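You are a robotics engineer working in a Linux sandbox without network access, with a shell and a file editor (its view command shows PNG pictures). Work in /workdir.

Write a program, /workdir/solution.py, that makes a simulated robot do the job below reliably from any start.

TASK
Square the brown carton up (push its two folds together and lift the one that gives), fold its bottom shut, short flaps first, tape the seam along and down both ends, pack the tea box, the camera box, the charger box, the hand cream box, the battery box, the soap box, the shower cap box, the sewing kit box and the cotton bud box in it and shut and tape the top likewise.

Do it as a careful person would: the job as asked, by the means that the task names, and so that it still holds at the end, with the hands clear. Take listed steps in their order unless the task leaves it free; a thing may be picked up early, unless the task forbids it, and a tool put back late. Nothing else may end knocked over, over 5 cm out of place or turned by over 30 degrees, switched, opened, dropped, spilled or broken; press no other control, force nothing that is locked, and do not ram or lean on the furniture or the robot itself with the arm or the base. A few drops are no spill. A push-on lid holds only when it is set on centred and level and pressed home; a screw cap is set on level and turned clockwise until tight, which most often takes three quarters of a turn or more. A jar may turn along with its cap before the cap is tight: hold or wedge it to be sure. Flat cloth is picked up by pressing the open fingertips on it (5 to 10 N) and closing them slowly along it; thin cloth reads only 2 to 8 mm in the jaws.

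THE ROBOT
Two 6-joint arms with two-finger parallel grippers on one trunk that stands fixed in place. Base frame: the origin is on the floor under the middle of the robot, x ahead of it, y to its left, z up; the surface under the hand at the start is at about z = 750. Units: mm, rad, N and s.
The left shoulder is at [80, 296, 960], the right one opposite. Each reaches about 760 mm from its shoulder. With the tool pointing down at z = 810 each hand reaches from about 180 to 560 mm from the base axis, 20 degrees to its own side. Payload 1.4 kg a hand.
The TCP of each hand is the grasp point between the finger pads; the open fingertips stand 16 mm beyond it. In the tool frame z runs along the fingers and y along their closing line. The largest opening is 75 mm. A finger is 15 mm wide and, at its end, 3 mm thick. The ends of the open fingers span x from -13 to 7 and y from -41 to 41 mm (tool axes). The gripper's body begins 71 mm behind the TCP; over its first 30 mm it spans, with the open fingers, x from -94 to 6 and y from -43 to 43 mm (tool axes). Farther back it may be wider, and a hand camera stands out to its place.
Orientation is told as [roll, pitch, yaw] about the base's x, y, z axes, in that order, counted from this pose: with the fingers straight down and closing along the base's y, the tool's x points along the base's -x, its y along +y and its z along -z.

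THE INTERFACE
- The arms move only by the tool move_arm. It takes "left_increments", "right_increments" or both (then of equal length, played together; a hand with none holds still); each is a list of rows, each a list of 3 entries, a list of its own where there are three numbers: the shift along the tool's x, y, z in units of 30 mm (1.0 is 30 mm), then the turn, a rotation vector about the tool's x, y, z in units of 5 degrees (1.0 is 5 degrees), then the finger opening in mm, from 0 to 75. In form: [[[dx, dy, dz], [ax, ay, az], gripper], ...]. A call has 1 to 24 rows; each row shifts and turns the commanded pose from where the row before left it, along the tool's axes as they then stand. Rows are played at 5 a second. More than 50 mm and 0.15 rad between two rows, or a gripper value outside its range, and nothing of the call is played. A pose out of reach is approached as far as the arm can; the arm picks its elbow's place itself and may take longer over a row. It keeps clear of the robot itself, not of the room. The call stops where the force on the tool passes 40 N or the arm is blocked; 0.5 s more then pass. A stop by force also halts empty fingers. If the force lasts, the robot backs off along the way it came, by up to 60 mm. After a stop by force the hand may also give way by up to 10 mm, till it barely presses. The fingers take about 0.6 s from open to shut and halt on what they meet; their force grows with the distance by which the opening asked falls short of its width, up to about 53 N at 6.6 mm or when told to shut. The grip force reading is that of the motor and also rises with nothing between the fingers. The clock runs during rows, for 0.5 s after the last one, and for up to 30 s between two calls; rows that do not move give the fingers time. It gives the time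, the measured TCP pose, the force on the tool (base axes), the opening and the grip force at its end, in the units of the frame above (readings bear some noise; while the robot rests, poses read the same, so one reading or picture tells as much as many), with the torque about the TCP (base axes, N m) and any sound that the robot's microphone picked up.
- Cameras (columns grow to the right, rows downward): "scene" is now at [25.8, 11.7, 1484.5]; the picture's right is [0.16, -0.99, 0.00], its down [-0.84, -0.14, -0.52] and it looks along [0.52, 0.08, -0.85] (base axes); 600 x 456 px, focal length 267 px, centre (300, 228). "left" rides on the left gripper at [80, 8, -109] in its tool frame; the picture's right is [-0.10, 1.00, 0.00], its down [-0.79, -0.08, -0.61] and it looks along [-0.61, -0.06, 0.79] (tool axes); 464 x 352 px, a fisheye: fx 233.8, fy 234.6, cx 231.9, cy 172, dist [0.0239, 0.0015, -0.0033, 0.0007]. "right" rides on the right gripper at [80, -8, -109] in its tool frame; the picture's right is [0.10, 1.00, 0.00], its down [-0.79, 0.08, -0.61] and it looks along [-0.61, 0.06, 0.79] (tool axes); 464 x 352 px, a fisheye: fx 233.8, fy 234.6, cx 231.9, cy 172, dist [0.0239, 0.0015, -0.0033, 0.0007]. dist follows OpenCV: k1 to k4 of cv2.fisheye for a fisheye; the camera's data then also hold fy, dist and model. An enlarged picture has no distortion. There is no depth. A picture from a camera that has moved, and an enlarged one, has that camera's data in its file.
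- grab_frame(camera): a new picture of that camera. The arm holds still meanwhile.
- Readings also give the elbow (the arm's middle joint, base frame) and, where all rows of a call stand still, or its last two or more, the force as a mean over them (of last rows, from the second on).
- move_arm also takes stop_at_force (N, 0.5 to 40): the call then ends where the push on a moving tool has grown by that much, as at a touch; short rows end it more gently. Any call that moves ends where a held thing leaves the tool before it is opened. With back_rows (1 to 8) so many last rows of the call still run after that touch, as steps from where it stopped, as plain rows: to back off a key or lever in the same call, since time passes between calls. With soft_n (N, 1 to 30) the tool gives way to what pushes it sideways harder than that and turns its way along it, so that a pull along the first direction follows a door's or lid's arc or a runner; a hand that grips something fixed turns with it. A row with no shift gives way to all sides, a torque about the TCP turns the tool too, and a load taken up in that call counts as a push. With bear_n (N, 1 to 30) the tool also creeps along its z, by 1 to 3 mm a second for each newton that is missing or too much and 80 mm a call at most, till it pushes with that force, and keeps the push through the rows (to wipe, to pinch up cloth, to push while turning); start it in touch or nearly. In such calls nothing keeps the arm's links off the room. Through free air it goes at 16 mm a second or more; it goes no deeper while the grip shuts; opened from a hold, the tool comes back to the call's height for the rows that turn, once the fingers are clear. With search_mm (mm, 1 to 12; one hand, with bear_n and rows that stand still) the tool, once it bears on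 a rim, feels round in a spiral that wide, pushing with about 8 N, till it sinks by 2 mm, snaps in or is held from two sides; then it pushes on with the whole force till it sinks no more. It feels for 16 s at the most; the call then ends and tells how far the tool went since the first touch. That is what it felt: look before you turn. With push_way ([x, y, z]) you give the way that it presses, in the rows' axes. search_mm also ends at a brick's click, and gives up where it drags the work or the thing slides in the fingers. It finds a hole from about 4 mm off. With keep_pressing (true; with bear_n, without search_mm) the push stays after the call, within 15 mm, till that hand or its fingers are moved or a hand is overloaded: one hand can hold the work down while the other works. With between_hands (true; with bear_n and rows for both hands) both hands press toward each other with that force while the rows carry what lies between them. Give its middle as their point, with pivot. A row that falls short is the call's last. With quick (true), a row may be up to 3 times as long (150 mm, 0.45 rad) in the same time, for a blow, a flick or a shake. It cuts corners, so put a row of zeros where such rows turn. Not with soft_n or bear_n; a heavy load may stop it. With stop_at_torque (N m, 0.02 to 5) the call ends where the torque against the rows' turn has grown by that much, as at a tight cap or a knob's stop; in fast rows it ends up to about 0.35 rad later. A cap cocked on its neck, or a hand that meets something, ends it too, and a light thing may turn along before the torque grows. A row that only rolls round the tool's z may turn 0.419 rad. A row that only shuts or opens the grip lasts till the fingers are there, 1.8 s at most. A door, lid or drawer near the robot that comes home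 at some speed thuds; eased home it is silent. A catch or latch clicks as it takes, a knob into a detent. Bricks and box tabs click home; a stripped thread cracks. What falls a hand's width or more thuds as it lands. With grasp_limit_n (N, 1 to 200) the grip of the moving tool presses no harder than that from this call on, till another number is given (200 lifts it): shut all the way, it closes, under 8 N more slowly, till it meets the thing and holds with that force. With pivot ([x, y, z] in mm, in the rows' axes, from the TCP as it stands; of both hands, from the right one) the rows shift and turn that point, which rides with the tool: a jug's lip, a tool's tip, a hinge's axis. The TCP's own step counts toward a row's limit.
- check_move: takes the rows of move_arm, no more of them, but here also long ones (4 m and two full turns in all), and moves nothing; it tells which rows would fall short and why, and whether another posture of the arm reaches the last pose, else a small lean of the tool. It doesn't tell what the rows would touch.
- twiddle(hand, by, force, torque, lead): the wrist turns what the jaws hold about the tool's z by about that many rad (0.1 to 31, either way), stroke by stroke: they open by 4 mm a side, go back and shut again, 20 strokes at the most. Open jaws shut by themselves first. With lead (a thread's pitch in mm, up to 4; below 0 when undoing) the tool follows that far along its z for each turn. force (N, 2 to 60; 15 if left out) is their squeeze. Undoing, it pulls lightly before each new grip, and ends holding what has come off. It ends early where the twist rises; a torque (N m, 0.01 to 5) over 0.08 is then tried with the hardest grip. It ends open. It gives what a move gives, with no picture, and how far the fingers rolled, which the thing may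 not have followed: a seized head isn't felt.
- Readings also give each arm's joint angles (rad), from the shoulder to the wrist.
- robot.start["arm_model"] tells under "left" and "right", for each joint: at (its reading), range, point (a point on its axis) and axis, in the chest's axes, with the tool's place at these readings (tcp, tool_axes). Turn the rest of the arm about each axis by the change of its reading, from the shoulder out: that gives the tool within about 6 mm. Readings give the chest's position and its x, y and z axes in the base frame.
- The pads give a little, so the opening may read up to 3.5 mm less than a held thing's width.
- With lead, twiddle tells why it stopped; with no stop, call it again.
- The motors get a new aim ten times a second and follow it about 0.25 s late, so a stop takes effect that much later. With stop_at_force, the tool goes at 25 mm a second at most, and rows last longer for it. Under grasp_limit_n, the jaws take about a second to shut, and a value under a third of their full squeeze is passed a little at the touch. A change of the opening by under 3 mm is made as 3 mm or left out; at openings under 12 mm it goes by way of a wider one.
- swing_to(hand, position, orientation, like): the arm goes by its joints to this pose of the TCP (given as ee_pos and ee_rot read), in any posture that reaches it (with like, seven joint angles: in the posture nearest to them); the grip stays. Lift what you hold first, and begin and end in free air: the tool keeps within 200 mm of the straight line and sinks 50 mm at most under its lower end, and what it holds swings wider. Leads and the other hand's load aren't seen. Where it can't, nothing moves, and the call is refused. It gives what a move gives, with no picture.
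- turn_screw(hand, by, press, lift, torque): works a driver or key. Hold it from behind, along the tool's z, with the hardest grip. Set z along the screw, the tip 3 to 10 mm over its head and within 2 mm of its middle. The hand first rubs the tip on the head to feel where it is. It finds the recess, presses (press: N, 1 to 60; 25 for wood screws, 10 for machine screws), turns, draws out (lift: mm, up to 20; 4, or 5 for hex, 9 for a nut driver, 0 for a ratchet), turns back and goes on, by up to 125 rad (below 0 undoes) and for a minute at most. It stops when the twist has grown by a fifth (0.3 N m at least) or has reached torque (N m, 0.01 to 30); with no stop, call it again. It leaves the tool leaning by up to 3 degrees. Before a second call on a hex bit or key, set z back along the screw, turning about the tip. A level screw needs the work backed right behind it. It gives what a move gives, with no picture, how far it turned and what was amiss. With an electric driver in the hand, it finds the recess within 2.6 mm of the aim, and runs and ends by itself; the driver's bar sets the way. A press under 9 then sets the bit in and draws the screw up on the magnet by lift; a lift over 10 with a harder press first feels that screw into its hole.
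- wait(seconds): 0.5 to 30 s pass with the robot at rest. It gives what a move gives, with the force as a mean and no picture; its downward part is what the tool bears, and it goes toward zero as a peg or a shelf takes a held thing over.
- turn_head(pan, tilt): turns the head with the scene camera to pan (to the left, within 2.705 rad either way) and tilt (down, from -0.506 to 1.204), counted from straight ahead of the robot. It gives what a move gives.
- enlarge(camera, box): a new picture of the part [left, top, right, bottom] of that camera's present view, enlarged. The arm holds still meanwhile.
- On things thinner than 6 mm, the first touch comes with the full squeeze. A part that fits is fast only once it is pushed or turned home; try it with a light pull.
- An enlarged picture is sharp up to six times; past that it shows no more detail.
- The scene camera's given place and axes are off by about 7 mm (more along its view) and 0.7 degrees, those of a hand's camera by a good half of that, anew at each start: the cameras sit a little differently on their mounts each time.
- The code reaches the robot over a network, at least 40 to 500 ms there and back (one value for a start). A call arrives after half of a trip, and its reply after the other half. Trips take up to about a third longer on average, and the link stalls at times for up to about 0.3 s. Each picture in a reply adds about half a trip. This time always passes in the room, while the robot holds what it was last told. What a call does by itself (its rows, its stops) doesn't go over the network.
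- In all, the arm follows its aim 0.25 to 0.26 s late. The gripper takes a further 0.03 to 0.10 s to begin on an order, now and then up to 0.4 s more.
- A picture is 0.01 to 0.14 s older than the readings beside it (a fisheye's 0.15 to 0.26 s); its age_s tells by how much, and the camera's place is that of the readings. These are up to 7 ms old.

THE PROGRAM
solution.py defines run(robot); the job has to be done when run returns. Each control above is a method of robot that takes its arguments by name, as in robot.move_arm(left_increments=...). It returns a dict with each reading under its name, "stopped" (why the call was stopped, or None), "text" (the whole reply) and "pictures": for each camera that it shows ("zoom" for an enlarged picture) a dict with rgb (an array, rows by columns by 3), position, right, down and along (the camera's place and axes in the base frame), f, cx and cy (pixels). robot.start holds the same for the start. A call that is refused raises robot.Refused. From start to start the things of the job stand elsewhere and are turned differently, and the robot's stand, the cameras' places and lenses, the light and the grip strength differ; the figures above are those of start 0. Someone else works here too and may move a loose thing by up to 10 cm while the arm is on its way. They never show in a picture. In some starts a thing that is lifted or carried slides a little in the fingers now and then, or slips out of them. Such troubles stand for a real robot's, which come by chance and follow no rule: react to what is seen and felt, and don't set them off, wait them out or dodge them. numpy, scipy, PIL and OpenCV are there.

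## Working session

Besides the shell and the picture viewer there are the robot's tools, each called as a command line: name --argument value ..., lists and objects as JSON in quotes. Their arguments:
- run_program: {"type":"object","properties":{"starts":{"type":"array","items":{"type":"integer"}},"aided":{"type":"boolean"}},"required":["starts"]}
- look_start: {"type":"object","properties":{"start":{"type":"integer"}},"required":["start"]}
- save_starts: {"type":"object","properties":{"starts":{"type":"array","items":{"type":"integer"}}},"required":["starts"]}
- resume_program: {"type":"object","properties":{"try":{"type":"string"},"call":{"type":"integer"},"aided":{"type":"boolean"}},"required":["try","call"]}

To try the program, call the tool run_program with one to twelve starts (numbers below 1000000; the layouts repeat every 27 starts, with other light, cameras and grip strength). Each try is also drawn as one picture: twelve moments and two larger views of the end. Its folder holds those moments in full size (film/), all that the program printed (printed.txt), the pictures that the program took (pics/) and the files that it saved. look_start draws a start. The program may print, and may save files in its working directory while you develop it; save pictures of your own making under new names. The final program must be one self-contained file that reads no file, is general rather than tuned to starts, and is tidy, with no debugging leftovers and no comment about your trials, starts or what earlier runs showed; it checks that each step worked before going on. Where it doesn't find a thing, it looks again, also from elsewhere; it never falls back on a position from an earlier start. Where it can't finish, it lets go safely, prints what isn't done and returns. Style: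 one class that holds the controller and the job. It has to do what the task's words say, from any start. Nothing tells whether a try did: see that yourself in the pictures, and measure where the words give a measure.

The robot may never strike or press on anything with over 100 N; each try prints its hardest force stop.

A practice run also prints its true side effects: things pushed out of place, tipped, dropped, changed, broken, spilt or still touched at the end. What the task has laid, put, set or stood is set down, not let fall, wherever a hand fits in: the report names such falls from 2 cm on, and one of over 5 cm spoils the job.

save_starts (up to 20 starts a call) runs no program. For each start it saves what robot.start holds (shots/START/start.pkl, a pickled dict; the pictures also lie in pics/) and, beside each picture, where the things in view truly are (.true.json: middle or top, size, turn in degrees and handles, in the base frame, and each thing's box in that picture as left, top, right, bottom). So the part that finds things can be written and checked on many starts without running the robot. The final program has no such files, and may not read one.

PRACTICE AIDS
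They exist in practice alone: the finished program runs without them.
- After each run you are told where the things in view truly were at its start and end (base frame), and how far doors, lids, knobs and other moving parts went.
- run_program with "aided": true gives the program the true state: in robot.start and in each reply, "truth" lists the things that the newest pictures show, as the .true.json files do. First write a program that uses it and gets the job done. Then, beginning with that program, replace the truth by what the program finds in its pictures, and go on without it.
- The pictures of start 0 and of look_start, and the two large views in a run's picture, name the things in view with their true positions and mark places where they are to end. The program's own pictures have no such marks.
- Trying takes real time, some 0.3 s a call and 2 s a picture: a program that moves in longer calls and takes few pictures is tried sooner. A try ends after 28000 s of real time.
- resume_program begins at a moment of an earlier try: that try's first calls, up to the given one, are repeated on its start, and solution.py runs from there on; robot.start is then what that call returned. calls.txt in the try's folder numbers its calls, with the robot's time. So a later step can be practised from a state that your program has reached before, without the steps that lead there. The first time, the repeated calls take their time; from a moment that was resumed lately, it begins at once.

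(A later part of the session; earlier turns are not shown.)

```bash
cd /workdir && ls && ls runs | tail -20
```

```text
dev
dry.py
last.sh
mont.py
pics
runs
shots
show.sh
solution.py
start0
tmp
038_start1
039_start1
040_start1
041_start1
042_start1
043_start1
044_start1
045_start1
046_start1
047_start1
048_start1
049_start1
050_start1
051_start1
052_start1
053_start1
054_start1
055_start1
056_start1
057_start1
```

```bash
cd /workdir && cat dev/base.py dev/gun.py dev/sq.py dev/ik.py
```

```text
import numpy as np, pickle, json, time, os, glob
from scipy.spatial.transform import Rotation as Rot
from ik import ik, L1, L2, A2, LO, HI
from vis import proj, ray, hit
np.set_printoptions(precision=1,suppress=True,linewidth=170)
R0=np.diag([-1.,1,-1])
def rpy(r,p,y): return Rot.from_euler('xyz',[r,p,y]).as_matrix()@R0
def deg(r,p,y): return rpy(*np.radians([r,p,y]))
def torpy(R): return Rot.from_matrix(R@R0).as_euler('xyz',suppress_warnings=True) if 0 else Rot.from_matrix(R@R0).as_euler('xyz')
def rv(v): return Rot.from_rotvec(v).as_matrix()
def logR(R): return Rot.from_matrix(R).as_rotvec()
def V(*a): return np.array(a,float)
def unit(v): return np.asarray(v,float)/np.linalg.norm(v)
def axes(z,y):
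    z=unit(z); y=unit(y-z*(z@y)); return np.c_[np.cross(y,z),y,z]
Z=V(0,0,1)
def fk(h,q):
    sg=1 if h=='left' else -1
    az=-sg*q[0]; e=q[2]-A2; phi=q[1]+q[2]+q[3]-np.pi/2
    r=20+L1*np.sin(q[1])+L2*np.sin(q[1]+e)+74*np.cos(phi); z=L1*np.cos(q[1])+L2*np.cos(q[1]+e)-74*np.sin(phi)
    R=Rot.from_euler('ZYZX',[az,phi,0,0][:3]).as_matrix() if 0 else rv(V(0,0,az))@rv(V(0,phi,0))@rv(V(0,0,sg*(q[4]-np.pi/2)))@np.array([[0,0,1.],[0,1,0],[-1,0,0]])@rv(V(0,0,-sg*q[5]))
    return V(60.2+r*np.cos(az),300*sg+r*np.sin(az),960.1+z)+166.3*R[:,2]+44*R[:,0],R
def tip(p,R): return (np.array(p,float)-17*R[:,2],R)
class B:
    def __init__(s,robot,resume=None):
        s.robot=robot; s.r=robot.start; s.cmd={}; s.grip={}; s.T={}; s.n=0; s.mem={}
        s.note(s.r); s.n=0
        for h in ('left','right'):
            s.cmd[h]=s.pose(h); s.grip[h]=min(75,s.r[h+'_opening'])
        if 'scene' in s.r['pictures']: s.mem['cam']={k:v for k,v in s.r['pictures']['scene'].items() if k!='rgb'}
        if resume:
            s.cmd,s.grip,s.mem,s.n,s.T=pickle.load(open(glob.glob(f'/workdir/runs/{resume[0]:03d}_*/ck_{resume[1]}.pkl')[0],'rb'))
    def ck(s,tag=''):
        pickle.dump((s.cmd,s.grip,s.mem,s.n,s.T),open(f'ck_{s.n}.pkl','wb')); print('--ck',s.n,tag,'t',s.r['t'])
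    def note(s,r):
        s.n+=1; s.heard=getattr(s,'heard',[])+[l for l in r.get('text','').split('\n') if l.startswith('heard')]
        if 'left_ee_pos' in r: s.r=r
        for t in r.get('truth') or []: s.T[t['name']]=t
        return r
    def pose(s,h): return np.array(s.r[h+'_ee_pos']),rpy(*s.r[h+'_ee_rot'])
    def q(s,h): return np.array(s.r[h+'_joint angles'])[[0,1,3,4,5,6]]
    def show(s,h,tag=''):
        p,R=s.pose(h); c,C=s.cmd[h]
        print(f"{tag} {h[0]} p={p} err={p-c} {np.degrees(logR(R@C.T))} F={s.r[h+'_wrist_force']} op={s.r[h+'_opening']}")
    def rows(s,h,seq):
        p0,Q0=s.cmd[h]; out=[]
        for p,R,g in seq:
            out.append([list(map(float,Q0.T@(p-p0)/30)),list(map(float,logR(Q0.T@R)/np.radians(5))),float(g)]); p0,Q0=p,R
        return out
    def play(s,seqs,opts={}):
        n=max(map(len,seqs.values()))
        seqs={h:v+[v[-1]]*(n-len(v)) for h,v in seqs.items()}
        for h,v in seqs.items():
            q,m=ik(h,np.array([w[0] for w in v]),np.array([w[1] for w in v]))
            if m.min()<0: k=m.argmin(); raise RuntimeError(f'unreachable {h} row {k}/{n} {v[k][0]} q={np.degrees(q[k])} m={m[k]:.2f}')
        rows={h:s.rows(h,v) for h,v in seqs.items()}
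        for i in range(0,n,24):
            r=s.note(s.robot.move_arm(**{h+'_increments':rows[h][i:i+24] for h in seqs},**opts))
            if r['stopped']: break
        for h,v in seqs.items():
            s.cmd[h]=v[-1][:2]; s.grip[h]=v[-1][2]
            if r['stopped']: print('STOP',r['stopped']); s.cmd[h]=s.pose(h)
        return r
    def fill(s,h,v):
        v=v if isinstance(v,list) else [v]
        p,R=s.cmd[h]; g=s.grip[h]; W=[(p,R,g)]
        for w in v:
            w=tuple(w)+(None,)*(3-len(w))
            p=p if w[0] is None else np.array(w[0],float); R=R if w[1] is None else w[1]; g=g if w[2] is None else w[2]
            W.append((p,R,g))
        return W
    def go(s,step=30,turn=0.12,opts={},**tg):
        W={h:s.fill(h,v) for h,v in tg.items()}
        seqs={h:[] for h in W}
        for i in range(1,max(map(len,W.values()))):
            seg={h:(w[min(i-1,len(w)-1)],w[min(i,len(w)-1)]) for h,w in W.items()}
            n=max(max(1,int(np.ceil(np.linalg.norm(b[0]-a[0])/step-1e-6)),int(np.ceil(np.linalg.norm(logR(a[1].T@b[1]))/turn)),3 if abs(a[2]-b[2])>1 else 1) for a,b in seg.values())
            for h,(a,b) in seg.items():
                w=logR(a[1].T@b[1]); seqs[h]+=[(a[0]+(b[0]-a[0])*k/n,a[1]@rv(w*k/n),b[2]) for k in range(1,n+1)]
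        return s.play(seqs,opts)
    def joint(s,step=40,turn=0.13,**tg):
        seqs={}
        for h,v in tg.items():
            W=s.fill(h,v); seqs[h]=[]
            for a,b in zip(W,W[1:]):
                qa,qb=ik(h,*a[:2])[0],ik(h,*b[:2])[0]
                if ik(h,*b[:2])[1]<0: raise RuntimeError(f'unreachable {h} {b[0]} {np.degrees(qb)}')
                P=[fk(h,qa+(qb-qa)*k/20) for k in range(21)]
                n=max(1,int(np.ceil(20*max(max(np.linalg.norm(u[0]-w[0])/step,np.linalg.norm(logR(u[1].T@w[1]))/turn) for u,w in zip(P,P[1:])))))
                seqs[h]+=[fk(h,qa+(qb-qa)*k/n)+(b[2],) for k in range(1,n+1)]
        return s.play(seqs)
    def settle(s,tol=2.0,n=3,**want):
        for _ in range(n):
            new={}
            for h,(p,R) in want.items():
                q,Q=s.pose(h); e=p-q; w=logR(R@Q.T)
                if np.linalg.norm(e)>tol or np.linalg.norm(w)>0.02: new[h]=(s.cmd[h][0]+0.8*e,rv(0.8*w)@s.cmd[h][1])
            if not new: break
            s.go(**new)
    def fine(s,tol=2.0,n=3,**tg):
        s.go(**tg); s.settle(tol,n,**{h:s.cmd[h] for h in tg})
    def by(s,h,d): return (s.cmd[h][0]+np.asarray(d,float),)
    def pic(s,c='scene'):
        p=s.note(s.robot.grab_frame(camera=c))['pictures'][c]
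        if c=='scene': s.mem['cam']={k:v for k,v in p.items() if k!='rgb'}
        return p
    def zoom(s,box,c='scene'): return s.note(s.robot.enlarge(camera=c,box=[int(b) for b in box]))['pictures']['zoom']
    def zo(s,P,w):
        if 'cam' not in s.mem: s.pic()
        u=proj(s.mem['cam'],P); u=np.clip(u,[w,w*.76],[600-w,456-w*.76]); return s.zoom([u[0]-w,u[1]-w*.76,u[0]+w,u[1]+w*.76])
    def wait(s,t): return s.note(s.robot.wait(seconds=t))
    def truth(s,*keys):
        for n,t in s.T.items():
            if any(k in n for k in keys): print('   ',n,{k:v for k,v in t.items() if k not in('name','moves','shut_open','box','size')})
    def ang(s):
        print('   ',{''.join(w[0] for w in n.replace('brown carton ','').replace('back','Back').split()):t['now'] for n,t in sorted(s.T.items()) if 'now' in t}, [s.T['brown carton'][k] for k in('centre','yaw','tilt')] if 'brown carton' in s.T else None); s.T={k:v for k,v in s.T.items() if 'carton ' not in k}
def lookpose(h,cam,target,up=Z):
    """tool pose that puts the hand camera at cam, looking at target (camera upside down as usual)"""
    sg=1 if h=='left' else -1
    al=unit(V(-.61,-.06*sg,.79)); rt=V(-.1*sg,1,0); rt=unit(rt-al*(al@rt)); Ct=np.c_[rt,np.cross(al,rt),al]
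    d=unit(np.asarray(target,float)-cam); r=unit(np.cross(up,d)); R=np.c_[r,np.cross(d,r),d]@Ct.T
    return np.asarray(cam,float)-R@V(80,8*sg,-109),R
KP=V(80,80,80,10,10,10)*1000
def jac(h,q,pt):
    """d(world point fixed in the tool)/dq, and d(rotation)/dq"""
    p,R=fk(h,q); J=np.zeros((3,6)); W=np.zeros((3,6))
    for i in range(6):
        d=np.zeros(6); d[i]=1e-4; p1,R1=fk(h,q+d); J[:,i]=(p1+R1@pt-p-R@pt)/1e-4; W[:,i]=logR(R1@R.T)/1e-4
    return J,W
def loaded(h,pose,*loads):
    """command that holds the pose while the tool exerts each (force, tool point)"""
    q,m=ik(h,*pose[:2])
    if m<0: raise RuntimeError(f'unreachable {h} {pose[0]} {np.degrees(q)}')
    return fk(h,q+sum(jac(h,q,np.asarray(pt,float))[0].T@np.asarray(F,float) for F,pt in loads)/KP)
def frame(s):
    t=s.T['brown carton']; y=np.radians(t['yaw']); u=V(np.cos(y),np.sin(y),0); v=np.cross(Z,u)
    O=V(*t['centre'][:2],750)
    return O,u,v,lambda a,b,c: O+a*u+b*v+c*Z
TG=axes(V(0,0,-1),V(0,-1,0))
ROLLER=V(187,-33,0)
def gpose(roller,trav,lean):
    trav=np.radians(trav)
    d=V(np.cos(trav),np.sin(trav),0); l=np.radians(lean)
    a=-V(0,0,1)*np.cos(l)-d*np.sin(l); b=-d*np.cos(l)+V(0,0,1)*np.sin(l)
    G=np.c_[a,b,np.cross(a,b)]
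    return roller-G@ROLLER,G@TG
GW=(V(0,0,5.0),V(54,-15,0))
def gcmd(roller,trav,lean,F=(0,0,0)): return loaded('right',gpose(np.asarray(roller,float),trav,lean),GW,(F,TG.T@ROLLER))
def groller(s): p,R=s.pose('right'); return p+R@TG.T@ROLLER
def gst(s,k,tag,c=None,w=55):
    z=s.zo(k.P(90,0,0) if c is None else c,w); g=s.T.get('blue tape gun'); r=groller(s)-k.c
    print(tag,'roller(read)',V(r@k.u,r@k.v,r[2]),'F',s.r['right_wrist_force'],g and [g[i] for i in('centre','handles','tilt')],s.heard); s.ang(); s.heard=[]
def gc(k,a,z,l,Fu=0,Fz=0,b=0,t=0,yw=0):
    r=k.P(a,b,z); p,R=gpose(r,np.degrees(np.arctan2(-k.u[1],-k.u[0]))+yw,l); Q=rv(k.u*np.radians(t))
    return loaded('right',(r+Q@(p-r),Q@R),GW,(k.u*Fu+Z*Fz,TG.T@ROLLER))
def gline(s,k,t):
    r=groller(s)-k.c; ax=s.pose('right')[1][:,2]; print(t,V(r@k.u,r@k.v,r[2]),'axis up %.1f yaw %.1f'%(np.degrees(ax[2]),np.degrees(-ax@k.u)),s.r['right_wrist_force'],[h[7:] for h in s.heard]); s.heard=[]
def edge(P,u,v,h,lean,o,x,z,F,W=-10,k=.35):
    e=np.radians(lean); d=u if h=='left' else -u
    y=d*np.cos(e)+Z*np.sin(e); R=axes(d*np.sin(e)-Z*np.cos(e)+k*v,y*(-1 if h=='left' else 1))
    lead=P(x,W,z+(6+o)*np.sin(e)); pt=R.T@(y*(3+o/2))+V(0,0,17)
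    return loaded(h,(lead-R@pt,R),(F,pt))+(o,)
def sq(h,C,u,beta,phi,F=0,half=122,cam=-1,o=50):
    d=u if h=='left' else -u; v=np.cross(Z,u); p=np.radians(phi); c=[]
    for b in np.radians(np.arange(beta[0],beta[1]+1,2)):
        w=v*np.cos(p)-Z*np.sin(p); z=d*np.cos(b)+w*np.sin(b); x=cam*(d*np.sin(b)-w*np.cos(b))
        R=np.c_[x,np.cross(z,x),z]; c.append((C-d*half-19*z,R))
    best=max(c,key=lambda w:min(.25,ik(h,*w)[1]))
    return loaded(h,best,(F*d,V(0,0,17)))+(o,)
def both(*a,**k): return {h:sq(h,*a,**k) for h in('left','right')}
def seq(L): return {h:[w[h] for w in L] for h in L[0]}
def turn(s,C0,u,C1,p0,p1,b=(33,41),F=7,lift=70):
    s.joint(**both(C0+V(0,0,100),u,(45,65),(p0+45)/2,half=180))
    s.go(**both(C0,u,(41,50),p0,half=155))
    s.go(step=10,**both(C0,u,b,p0,F))
    s.show('left'); s.show('right'); s.pic(); s.ang()
    L=[]
    for k in np.linspace(0,1,9)[1:]:
        L.append(both(C0+(C1-C0)*k+Z*lift*np.sin(np.pi*k)**.6,u,b,p0+(p1-p0)*np.clip(k*1.25-.125,0,1),F))
    for w in L:
        s.go(step=10,**w); s.show('left'); s.show('right'); s.zo(C0,100); s.ang()
    s.go(step=10,**both(C1,u,b,p1,half=150)); s.pic(); s.ang()
def cframe(c,yaw,phi):
    """squared carton: frame (origin = middle of the far edge on the table), axes u, v(tube, toward far end), w(front->back wall)"""
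    y=np.radians(yaw); p=np.radians(phi); v0=V(np.cos(y),np.sin(y),0); u=np.cross(v0,Z)
    return V(c[0],c[1],750),u,v0*np.cos(p)-Z*np.sin(p),v0*np.sin(p)+Z*np.cos(p)
def pinch(E,yaw,phi,p0,sh=77,h=92,depth=30,dz=0,out=0):
    O,u,v,w=cframe(E,yaw,phi); a=np.radians(sh); t=u*np.cos(a)+w*np.sin(a); n=np.cross(v,t)
    p=O+u*122+t*h+w*4-v*(270-depth+out)+Z*dz; b=np.radians(p0)
    z=v*np.cos(b)-t*np.sin(b); return p,axes(z,-n)
def sframe(s):
    """standing carton: centre at hinge height of the short flaps on top, u (right), v (away)"""
    t=s.T['brown carton']; y=np.radians(t['yaw']); u=V(np.cos(y),np.sin(y),0); v=np.cross(Z,u)
    if v[0]<0: u,v=-u,-v
    c=V(*t['centre'])+v*86+Z*46.6
    return c,u,v,lambda a,b,h: c+a*u+b*v+h*Z
def aim(h,p,z0,x0,fw=None,m=.1):
    """fingertip at p, tool along z0 tilted away from the arm's base as little as reach allows"""
    r=unit((p-V(60,300 if h=='left' else -300,0))*V(1,1,0)) if fw is None else fw
    for k in np.arange(0,3,.03):
        z=unit(unit(z0)+k*r); x=unit(x0-z*(z@x0)); w=tip(p,np.c_[x,np.cross(z,x),z])
        if ik(h,*w)[1]>m: return w
    raise RuntimeError(f'no aim {h} {p}')
_g=np.radians(np.arange(-72,73,6.)); GRID=np.stack(np.meshgrid(_g,_g,_g),-1).reshape(-1,3); GRID=GRID[np.linalg.norm(GRID,axis=1)<1.3]; GROT=Rot.from_rotvec(GRID).as_matrix()
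def reach(h,W,w=(1,1,1),m=.1,pt=V(0,0,17)):
    """W: [(point, R)]; least turn (in tool axes, weights w) of all R so that all are in reach"""
    M=np.min([ik(h,p-(R@GROT)@pt,R@GROT)[1] for p,R in W],0)
    k=np.argmin(np.linalg.norm(GRID*w,axis=1)+20*np.maximum(m-M,0)); print('reach',h,np.degrees(GRID[k]),round(M[k],2))
    return [(p-R@GROT[k]@pt,R@GROT[k]) for p,R in W]
def zx(z,x): z=unit(z); x=unit(x-z*(z@x)); return np.c_[x,np.cross(z,x),z]
def zs(s,c,w=130):
    s.zo(c,w); T=dict(s.T); s.ang(); s.T=T
    for t in s.T.values(): t.pop('now',0)
rad=np.radians; sn=lambda a:np.sin(rad(a)); cs=lambda a:np.cos(rad(a)); H=('left','right')
class K:
    """standing carton seen from above; origin at the middle, level of the short flaps' hinges"""
    def __init__(k,s): k.s=s
    def set(k,c,yaw): k.c=np.array(c,float); k.v=V(cs(yaw),sn(yaw),0); k.u=np.cross(k.v,Z)
    def look(k,show=1):
        s=k.s
        if show: s.show('left'); s.show('right')
        zs(s,k.c); c,k.u,k.v,_=sframe(s); k.c=c
    def P(k,a,b,z): return k.c+a*k.u+b*k.v+z*Z
    def T(k,h,p,z,x,o=0,w=(1,1,1)): return reach(h,[(p,zx(z,x))],w,.04)[0]+(o,)
    def Ls(k,a,b,z,l=45,o=0): return k.T('left',k.P(a,b,z),k.u*sn(l)-Z*cs(l),-k.u,o)
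    def Ro(k,a,b,z,l=45,o=0): return k.T('right',k.P(a,b,z),-k.u*sn(l)-Z*cs(l),k.u,o)
    def Rs(k,a,b,z,l=30): return k.T('right',k.P(a,b,z),-k.u*sn(l)-Z*cs(l),-k.u)
    def Lb(k,be,dz=0,a=-80):
        d=unit(k.u+k.v)*cs(25)-Z*sn(25); return k.T('left',k.P(a,84-88*sn(be),4+88*cs(be)+dz)+35*d,d,-Z)
    def Rf(k,a,b,z,l=0): return k.T('right',k.P(a,b,z),k.v*sn(l)-Z*cs(l),-k.v)
def Lp(k,be,out=0,o=0,r=62,p=20,sg=1):
    t=Z*cs(be)-sg*k.v*sn(be); z=k.u*cs(p)-t*sn(p); return k.P(-108,84*sg,4)+r*t-out*z,zx(z,-t),o
K.Lp=Lp
def press(h,w,F): return loaded(h,w[:2],(-F*Z,V(0,0,17)))+(w[2],)
import numpy as np
LO=np.array([-2.58,-1.536,0.035,-1.536,0.035,-2.059]); HI=np.array([3.02,2.059,3.054,1.536,3.107,2.059])
L1,L2,A2=264.0,np.hypot(245,60),np.arctan2(60,245)
def ik(h,p,R):
    """p (...,3), R (...,3,3) -> q (...,6), margin (rad; <0 unreachable)"""
    sg=1 if h=='left' else -1
    p=np.asarray(p,float); x,z=R[...,0],R[...,2]
    W=p-166.3*z-44*x-np.array([60.2,300.*sg,960.1])
    az=np.arctan2(W[...,1],W[...,0]); c,s=np.cos(az),np.sin(az)
    def loc(v): return v[...,0]*c+v[...,1]*s,-v[...,0]*s+v[...,1]*c,v[...,2]
    zr,zt,zz=loc(z); xr,xt,xz=loc(x)
    psi=np.arcsin(np.clip(zt,-1,1)); phi=np.arctan2(-zz,zr)
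    dn=-(xr*np.sin(phi)+xz*np.cos(phi))
    lf=-(xr*np.cos(phi)-xz*np.sin(phi))*np.sin(psi)+xt*np.cos(psi)
    roll=np.arctan2(lf,dn)
    r=np.hypot(W[...,0],W[...,1])-20-74*np.cos(phi); hz=W[...,2]+74*np.sin(phi)
    d=np.hypot(r,hz); ce=(d*d-L1*L1-L2*L2)/(2*L1*L2)
    e=np.arccos(np.clip(ce,-1,1))
    q2=np.arctan2(r,hz)-np.arctan2(L2*np.sin(e),L1+L2*np.cos(e))
    qe=e+A2; qw=phi-q2-qe+np.pi/2
    qw=(qw+np.pi)%(2*np.pi)-np.pi
    q=np.stack([-sg*az,q2,qe,qw,np.pi/2+sg*psi,-sg*roll],-1)
    m=np.minimum((q-LO).min(-1),(HI-q).min(-1))
    return q,np.minimum(m,(L1+L2-d)/100)
if __name__=='__main__':
    from kin import *
    A=arms(); rng=np.random.default_rng(0); np.set_printoptions(precision=3,suppress=True)
    for h in A:
        for i in range(3):
            q=np.array([0,.5,1.5,0.5,1.57,0])+rng.uniform(-1,1,6)*.8
            p,R=A[h].fk(q); print(h,q,ik(h,p,R))
```

```bash
cd /workdir && for r in 025 030 032 035 037 038 043 044 047 048; do echo "=== $r"; cat runs/${r}_start1/src_e1.py; done
```

```text
=== 025
def run(robot):
    s=B(robot,(19,8))
    s.go(right=(s.cmd['right'][0]+V(0,-20,50),),left=(s.cmd['left'][0]+V(0,10,50),))
    s.pic(); O,u,v,P=frame(s)
    L=lambda x,z,F,l=40: edge(P,u,v,'left',l,0,x,z,F); Rr=lambda x,z,F,l=37: edge(P,u,v,'right',l,10,x,z,F)
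    s.go(left=L(-135,25,0*Z),right=Rr(305,25,0*Z))
    s.go(step=8,left=L(-128,0,-7*Z),right=Rr(300,0,-3*Z))
    s.go(step=10,left=L(-120,0,-7*Z+13*u),right=Rr(290,0,-2*Z-14*u)); s.show('left'); s.show('right')
    def arc(th,F,r=170,f=0):
        t=np.radians(th); w=u*np.cos(t)+Z*np.sin(t)
        return Rr(120+r*np.cos(t),r*np.sin(t)-6,-F*w+f*np.cross(w,v)*1,37-th*.1)
    print(np.cross(u,v))
    for th,F in ((14,17),(30,14),(55,8),(80,6),(98,6)):
        t=np.radians(th)
        s.go(step=10,right=arc(th,F),left=L(-120,0,-7*Z+max(F*np.cos(t),0)*u,40+th*.1))
        s.show('right')
        if th>14: s.zo(P(60,0,70),110); s.ang()
    s.ck()
    s.go(left=[L(-200,60,0*Z,50),L(-280,150,0*Z,40)])
    for th in (115,135):
        s.go(step=10,right=arc(th,7)); s.show('right'); s.zo(P(0,0,70),110); s.ang()
    s.ck()
    s.go(step=10,right=[arc(th,3) for th in (120,105,90)]); s.zo(P(0,0,70),110); s.ang()
    s.go(step=10,right=(s.cmd['right'][0]+V(0,-90,40),)); s.zo(P(0,0,70),110); s.ang()
    s.wait(8); s.zo(P(0,0,70),110); s.ang(); s.ck()
=== 030
def run(robot):
    s=B(robot,(25,33)); s.pic(); s.ang()
    E=V(606,-95); h='right'
    s.joint(right=(V(300,-260,1000),deg(0,-20,0),40))
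    s.go(right=[pinch(E,0,0,55,out=50,dz=80)+(40,),pinch(E,0,0,45,out=45)+(40,)])
    s.fine(right=pinch(E,0,0,35,depth=25)); s.show(h); s.pic('right')
    s.go(right=(None,None,0),opts=dict(grasp_limit_n=5)); s.show(h); s.ck()
    def at(phi,x,pitch,dz=0):
        p,R=pinch(E,0,phi,pitch-phi,depth=25,dz=dz); p[0]=x; return p,R
    for phi,x,pitch in ((20,360,50),(40,345,70),(55,335,82),(68,325,90)):
        s.go(step=10,right=at(phi,x,pitch)); s.show(h); s.zo(V(420,-100,880),150); s.ang()
    s.ck()
    for phi,x,pitch in ((80,372,88),(90,415,84)):
        s.go(step=10,right=at(phi,x,pitch,-3)); s.show(h); s.zo(V(420,-100,880),150); s.ang()
    s.go(right=(None,None,40)); s.go(right=[(s.cmd[h][0]+V(-15,0,50),deg(0,-16,0)),(V(300,-380,1070),deg(0,-25,0))]); s.pic(); s.ang(); s.ck()
=== 032
def run(robot):
    s=B(robot,(30,40)); E=V(606,-95); h='right'
    s.go(right=(None,None,12)); s.go(right=pinch(E,0,0,28,depth=25)); s.go(right=(None,None,0),opts=dict(grasp_limit_n=2)); s.show(h); print(s.r['right_gripper_force'])
    def at(phi,x,pitch,dz=0,yaw=0,y=-238):
        p,R=pinch(E,yaw,phi,pitch-phi,sh=81,depth=25,dz=dz); p[:2]=x,y; return p,R
    for phi,x,pitch,yaw in ((20,345,50,5),(40,320,72,15),(55,300,88,20),(66,285,94,20)):
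        s.go(step=10,right=at(phi,x,pitch,0,yaw)); s.show(h); s.zo(V(420,-100,880),150); s.ang(); print(s.r['right_gripper_force'])
    s.ck()
    for phi,x,pitch in ((75,330,90),(82,370,88),(90,410,84)):
        s.go(step=10,right=at(phi,x,pitch,-3,20,-238+(x-285)*.36)); s.show(h); s.zo(V(420,-100,880),150); s.ang()
    s.ck()
    s.go(right=(None,None,30)); s.go(right=[(s.cmd[h][0]+V(0,0,75),deg(0,-22,20)),(V(300,-380,1090),deg(0,-25,0))]); s.pic(); s.ang(); s.ck()
=== 035
def run(robot):
    s=B(robot,(32,51)); h='right'
    def at(x,y,z,pitch,yaw=0): return V(x,y,z),deg(0,pitch-90,yaw)
    def st(): s.show(h); s.zo(V(420,-100,880),150); s.ang()
    s.go(step=10,right=[at(290,-230,985,92,15),at(390,-205,990,88,12)]); st()
    s.go(step=10,right=[at(360,-205,1040,84,8),at(250,-185,1040,86,3)]); st()
    s.go(step=10,right=[at(260,-185,995,88,3),at(360,-185,995,88,3)]); st(); s.ck()
    s.go(step=10,right=at(430,-185,990,84,3)); st(); s.ck()
    s.go(right=(s.pose(h)[0],)); s.go(right=(None,None,30)); s.go(right=[(s.cmd[h][0]+V(0,0,65),deg(0,-22,0)),(V(300,-380,1090),deg(0,-25,0))]); s.pic(); s.ang(); s.ck()
=== 037
def run(robot):
    s=B(robot,(35,63)); H=('left','right')
    s.T['brown carton']=dict(centre=[321,-66,886],yaw=-77,tilt=90)
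    c,u,v,P=sframe(s); rad=np.radians
    s.go(left=(s.cmd['left'][0]+V(0,60,60),))
    for h,sg,m in (('right',1,V(434,-182,932)),('left',-1,None)):
        if m is None: m=V(*s.T['brown carton left wall']['centre'][:2],932) if 'brown carton left wall' in s.T else V(381,55,932)
        n=V(0,-sg,0)
        def S(a,z,l): return reach(h,[(m-n*a+Z*z,zx(-n*np.sin(rad(l))-Z*np.cos(rad(l)),n))],(1,1.5,2),.04)[0]+(0,)
        s.joint(**{h:S(-90,120,30)}); s.fine(**{h:S(-35,75,0)}); s.ck()
        for w in ((-15,60,-10),(10,48,-10),(32,28,-10),(45,0,0),(42,-25,0),(42,-50,0)):
            s.go(step=10,**{h:S(*w)}); s.show(h); s.zo(c,130); s.ang()
        s.go(step=10,**{h:[S(42,10,0),S(20,90,20),S(-120,130,40)]}); s.zo(c,130); print({k:t['centre'] for k,t in s.T.items() if 'wall' in k}); T=dict(s.T); s.ang(); s.T=T; s.ck()
=== 038
def run(robot):
    s=B(robot,(37,100)); H=('left','right'); rad=np.radians
    M={'left':V(395,39,932),'right':V(459,-196,932)}; c=(M['left']+M['right'])/2; u=unit(M['right']-M['left'])
    def S(h,a,z,l=45):
        n=u if h=='right' else -u
        return reach(h,[(M[h]-n*a+Z*z,zx(-n*np.sin(rad(l))-Z*np.cos(rad(l)),n))],(1,1,1),.04)[0]+(0,)
    two=lambda *a:{h:S(h,*a) for h in H}
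    s.joint(**two(-80,110)); s.fine(**two(-8,55)); s.ck()
    for w in ((45,45),(62,15),(64,-12),(58,-38),(48,-65,42)):
        s.go(step=10,**two(*w)); s.show('left'); s.show('right'); zs(s,c)
    s.ck()
    s.go(step=15,**seq([two(50,10),two(10,70),two(-100,120)])); zs(s,c); s.ck()
=== 043
def run(robot):
    s=B(robot,(38,116)); k=K(s); k.set((430,-79,932),15); Ls,Rs,Lb,Rf=k.Ls,k.Rs,k.Lb,k.Rf
    s.joint(left=Ls(-220,30,130),right=Rs(100,-30,160,36)); s.go(right=Rs(-55,-30,120,36)); s.fine(right=Rs(-55,-30,60,36)); k.look(); s.ck()
    s.go(step=10,right=Rs(-55,-30,-2,36)); k.look(); s.ck()
    s.joint(left=Lb(0,50)); s.fine(left=Lb(0,15)); k.look(); s.ck()
    s.go(step=10,left=[Lb(be,-8) for be in (0,15,30,45)]); k.look(); s.ck()
    s.go(right=[Rs(-45,-35,60,36),Rs(20,-40,140,36),Rs(120,-100,150,36)]); k.look(); s.ck()
=== 044
def run(robot):
    s=B(robot,(43,126)); k=K(s); k.set((430,-79,932),15); Ls,Rs,Lp,Rf=k.Ls,k.Rs,k.Lp,k.Rf
    s.go(step=10,right=Rs(-55,-30,-16,36))
    s.joint(left=Lp(0,70,45)); s.fine(left=Lp(0,40,45)); s.fine(left=Lp(0,0,45)); k.look(); s.go(left=Lp(0)); k.look(); s.ck()
    s.go(step=10,left=[Lp(be) for be in (10,20,30,40,50)]); k.look(); s.ck()
    s.go(right=[Rs(-45,-35,60,36),Rs(20,-40,140,36),Rs(60,-120,150,36)]); k.look()
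    s.go(step=10,left=[Lp(be) for be in (60,70)]); k.look(); s.ck()
    s.joint(right=Rf(0,-121,120)); s.fine(right=Rf(0,-121,78)); k.look()
    s.go(step=10,right=[Rf(0,-101,62),Rf(0,-76,50),Rf(0,-54,32)]); k.look(); s.ck()
=== 047
def run(robot):
    s=B(robot,(44,140)); k=K(s); k.set((423,-82,932),16); Ls,Rs,Lp,Ro=k.Ls,k.Rs,k.Lp,k.Ro
    PR=lambda b,z,F,o=0: press('right',Ro(65,b,z,30,o),F)
    s.joint(right=Ro(90,20,130,30)); s.fine(right=Ro(65,25,55,30)); k.look()
    s.go(step=10,left=Lp(78),right=PR(25,20,3)); s.go(left=[Lp(78,0,12),Lp(78,50,12)]); s.go(right=PR(25,6,10)); k.look(); s.ck()
    s.go(left=[Lp(40,70,45),Lp(0,60,45,sg=-1)]); s.fine(left=Lp(0,40,45,sg=-1)); s.fine(left=Lp(0,0,45,sg=-1)); s.go(left=Lp(0,sg=-1)); k.look(); s.ck()
    s.go(step=10,left=[Lp(be,sg=-1) for be in range(10,83,12)]); k.look(); s.ck()
    s.go(step=10,right=[PR(25,40,2),PR(0,40,2,50)]); k.look()
    s.go(step=10,right=PR(0,20,8,50)); s.go(left=[Lp(80,0,12,sg=-1),Lp(80,50,12,sg=-1)]); s.go(right=PR(0,6,15,50)); k.look(); s.ck()
    s.go(left=[Ls(-190,0,60,40,50)]); s.fine(left=Ls(-80,0,40,40,50)); s.go(step=10,left=press('left',Ls(-80,0,6,40,50),14)); k.look(); s.ck()
    s.go(right=[Ro(65,0,40,30,50),Ro(160,-40,120,30,50)]); k.look(); s.ck()
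=== 048
def run(robot):
    s=B(robot,(47,158)); k=K(s); k.set((417,-83,932),18); Ls,Rs,Lp,Ro=k.Ls,k.Rs,k.Lp,k.Ro
    PR=lambda b,z,F,o=0: press('right',Ro(65,b,z,30,o),F)
    s.go(step=15,right=[PR(35,80,0),PR(0,80,0,75)]); k.look()
    s.go(step=10,right=[PR(0,50,1,75),PR(0,22,7,60)]); k.look(); s.go(left=[Lp(80,0,12,sg=-1),Lp(80,50,12,sg=-1)]); s.go(right=PR(0,8,15,50)); k.look(); s.ck()
    s.go(left=[Ls(-190,0,60,30,50)]); s.fine(left=Ls(-80,0,40,30,50)); s.go(step=10,left=press('left',Ls(-80,0,8,30,50),14)); k.look(); s.ck()
    s.go(right=[Ro(65,0,40,30,50),Ro(160,-40,120,30,50)]); k.look(); s.ck()
```

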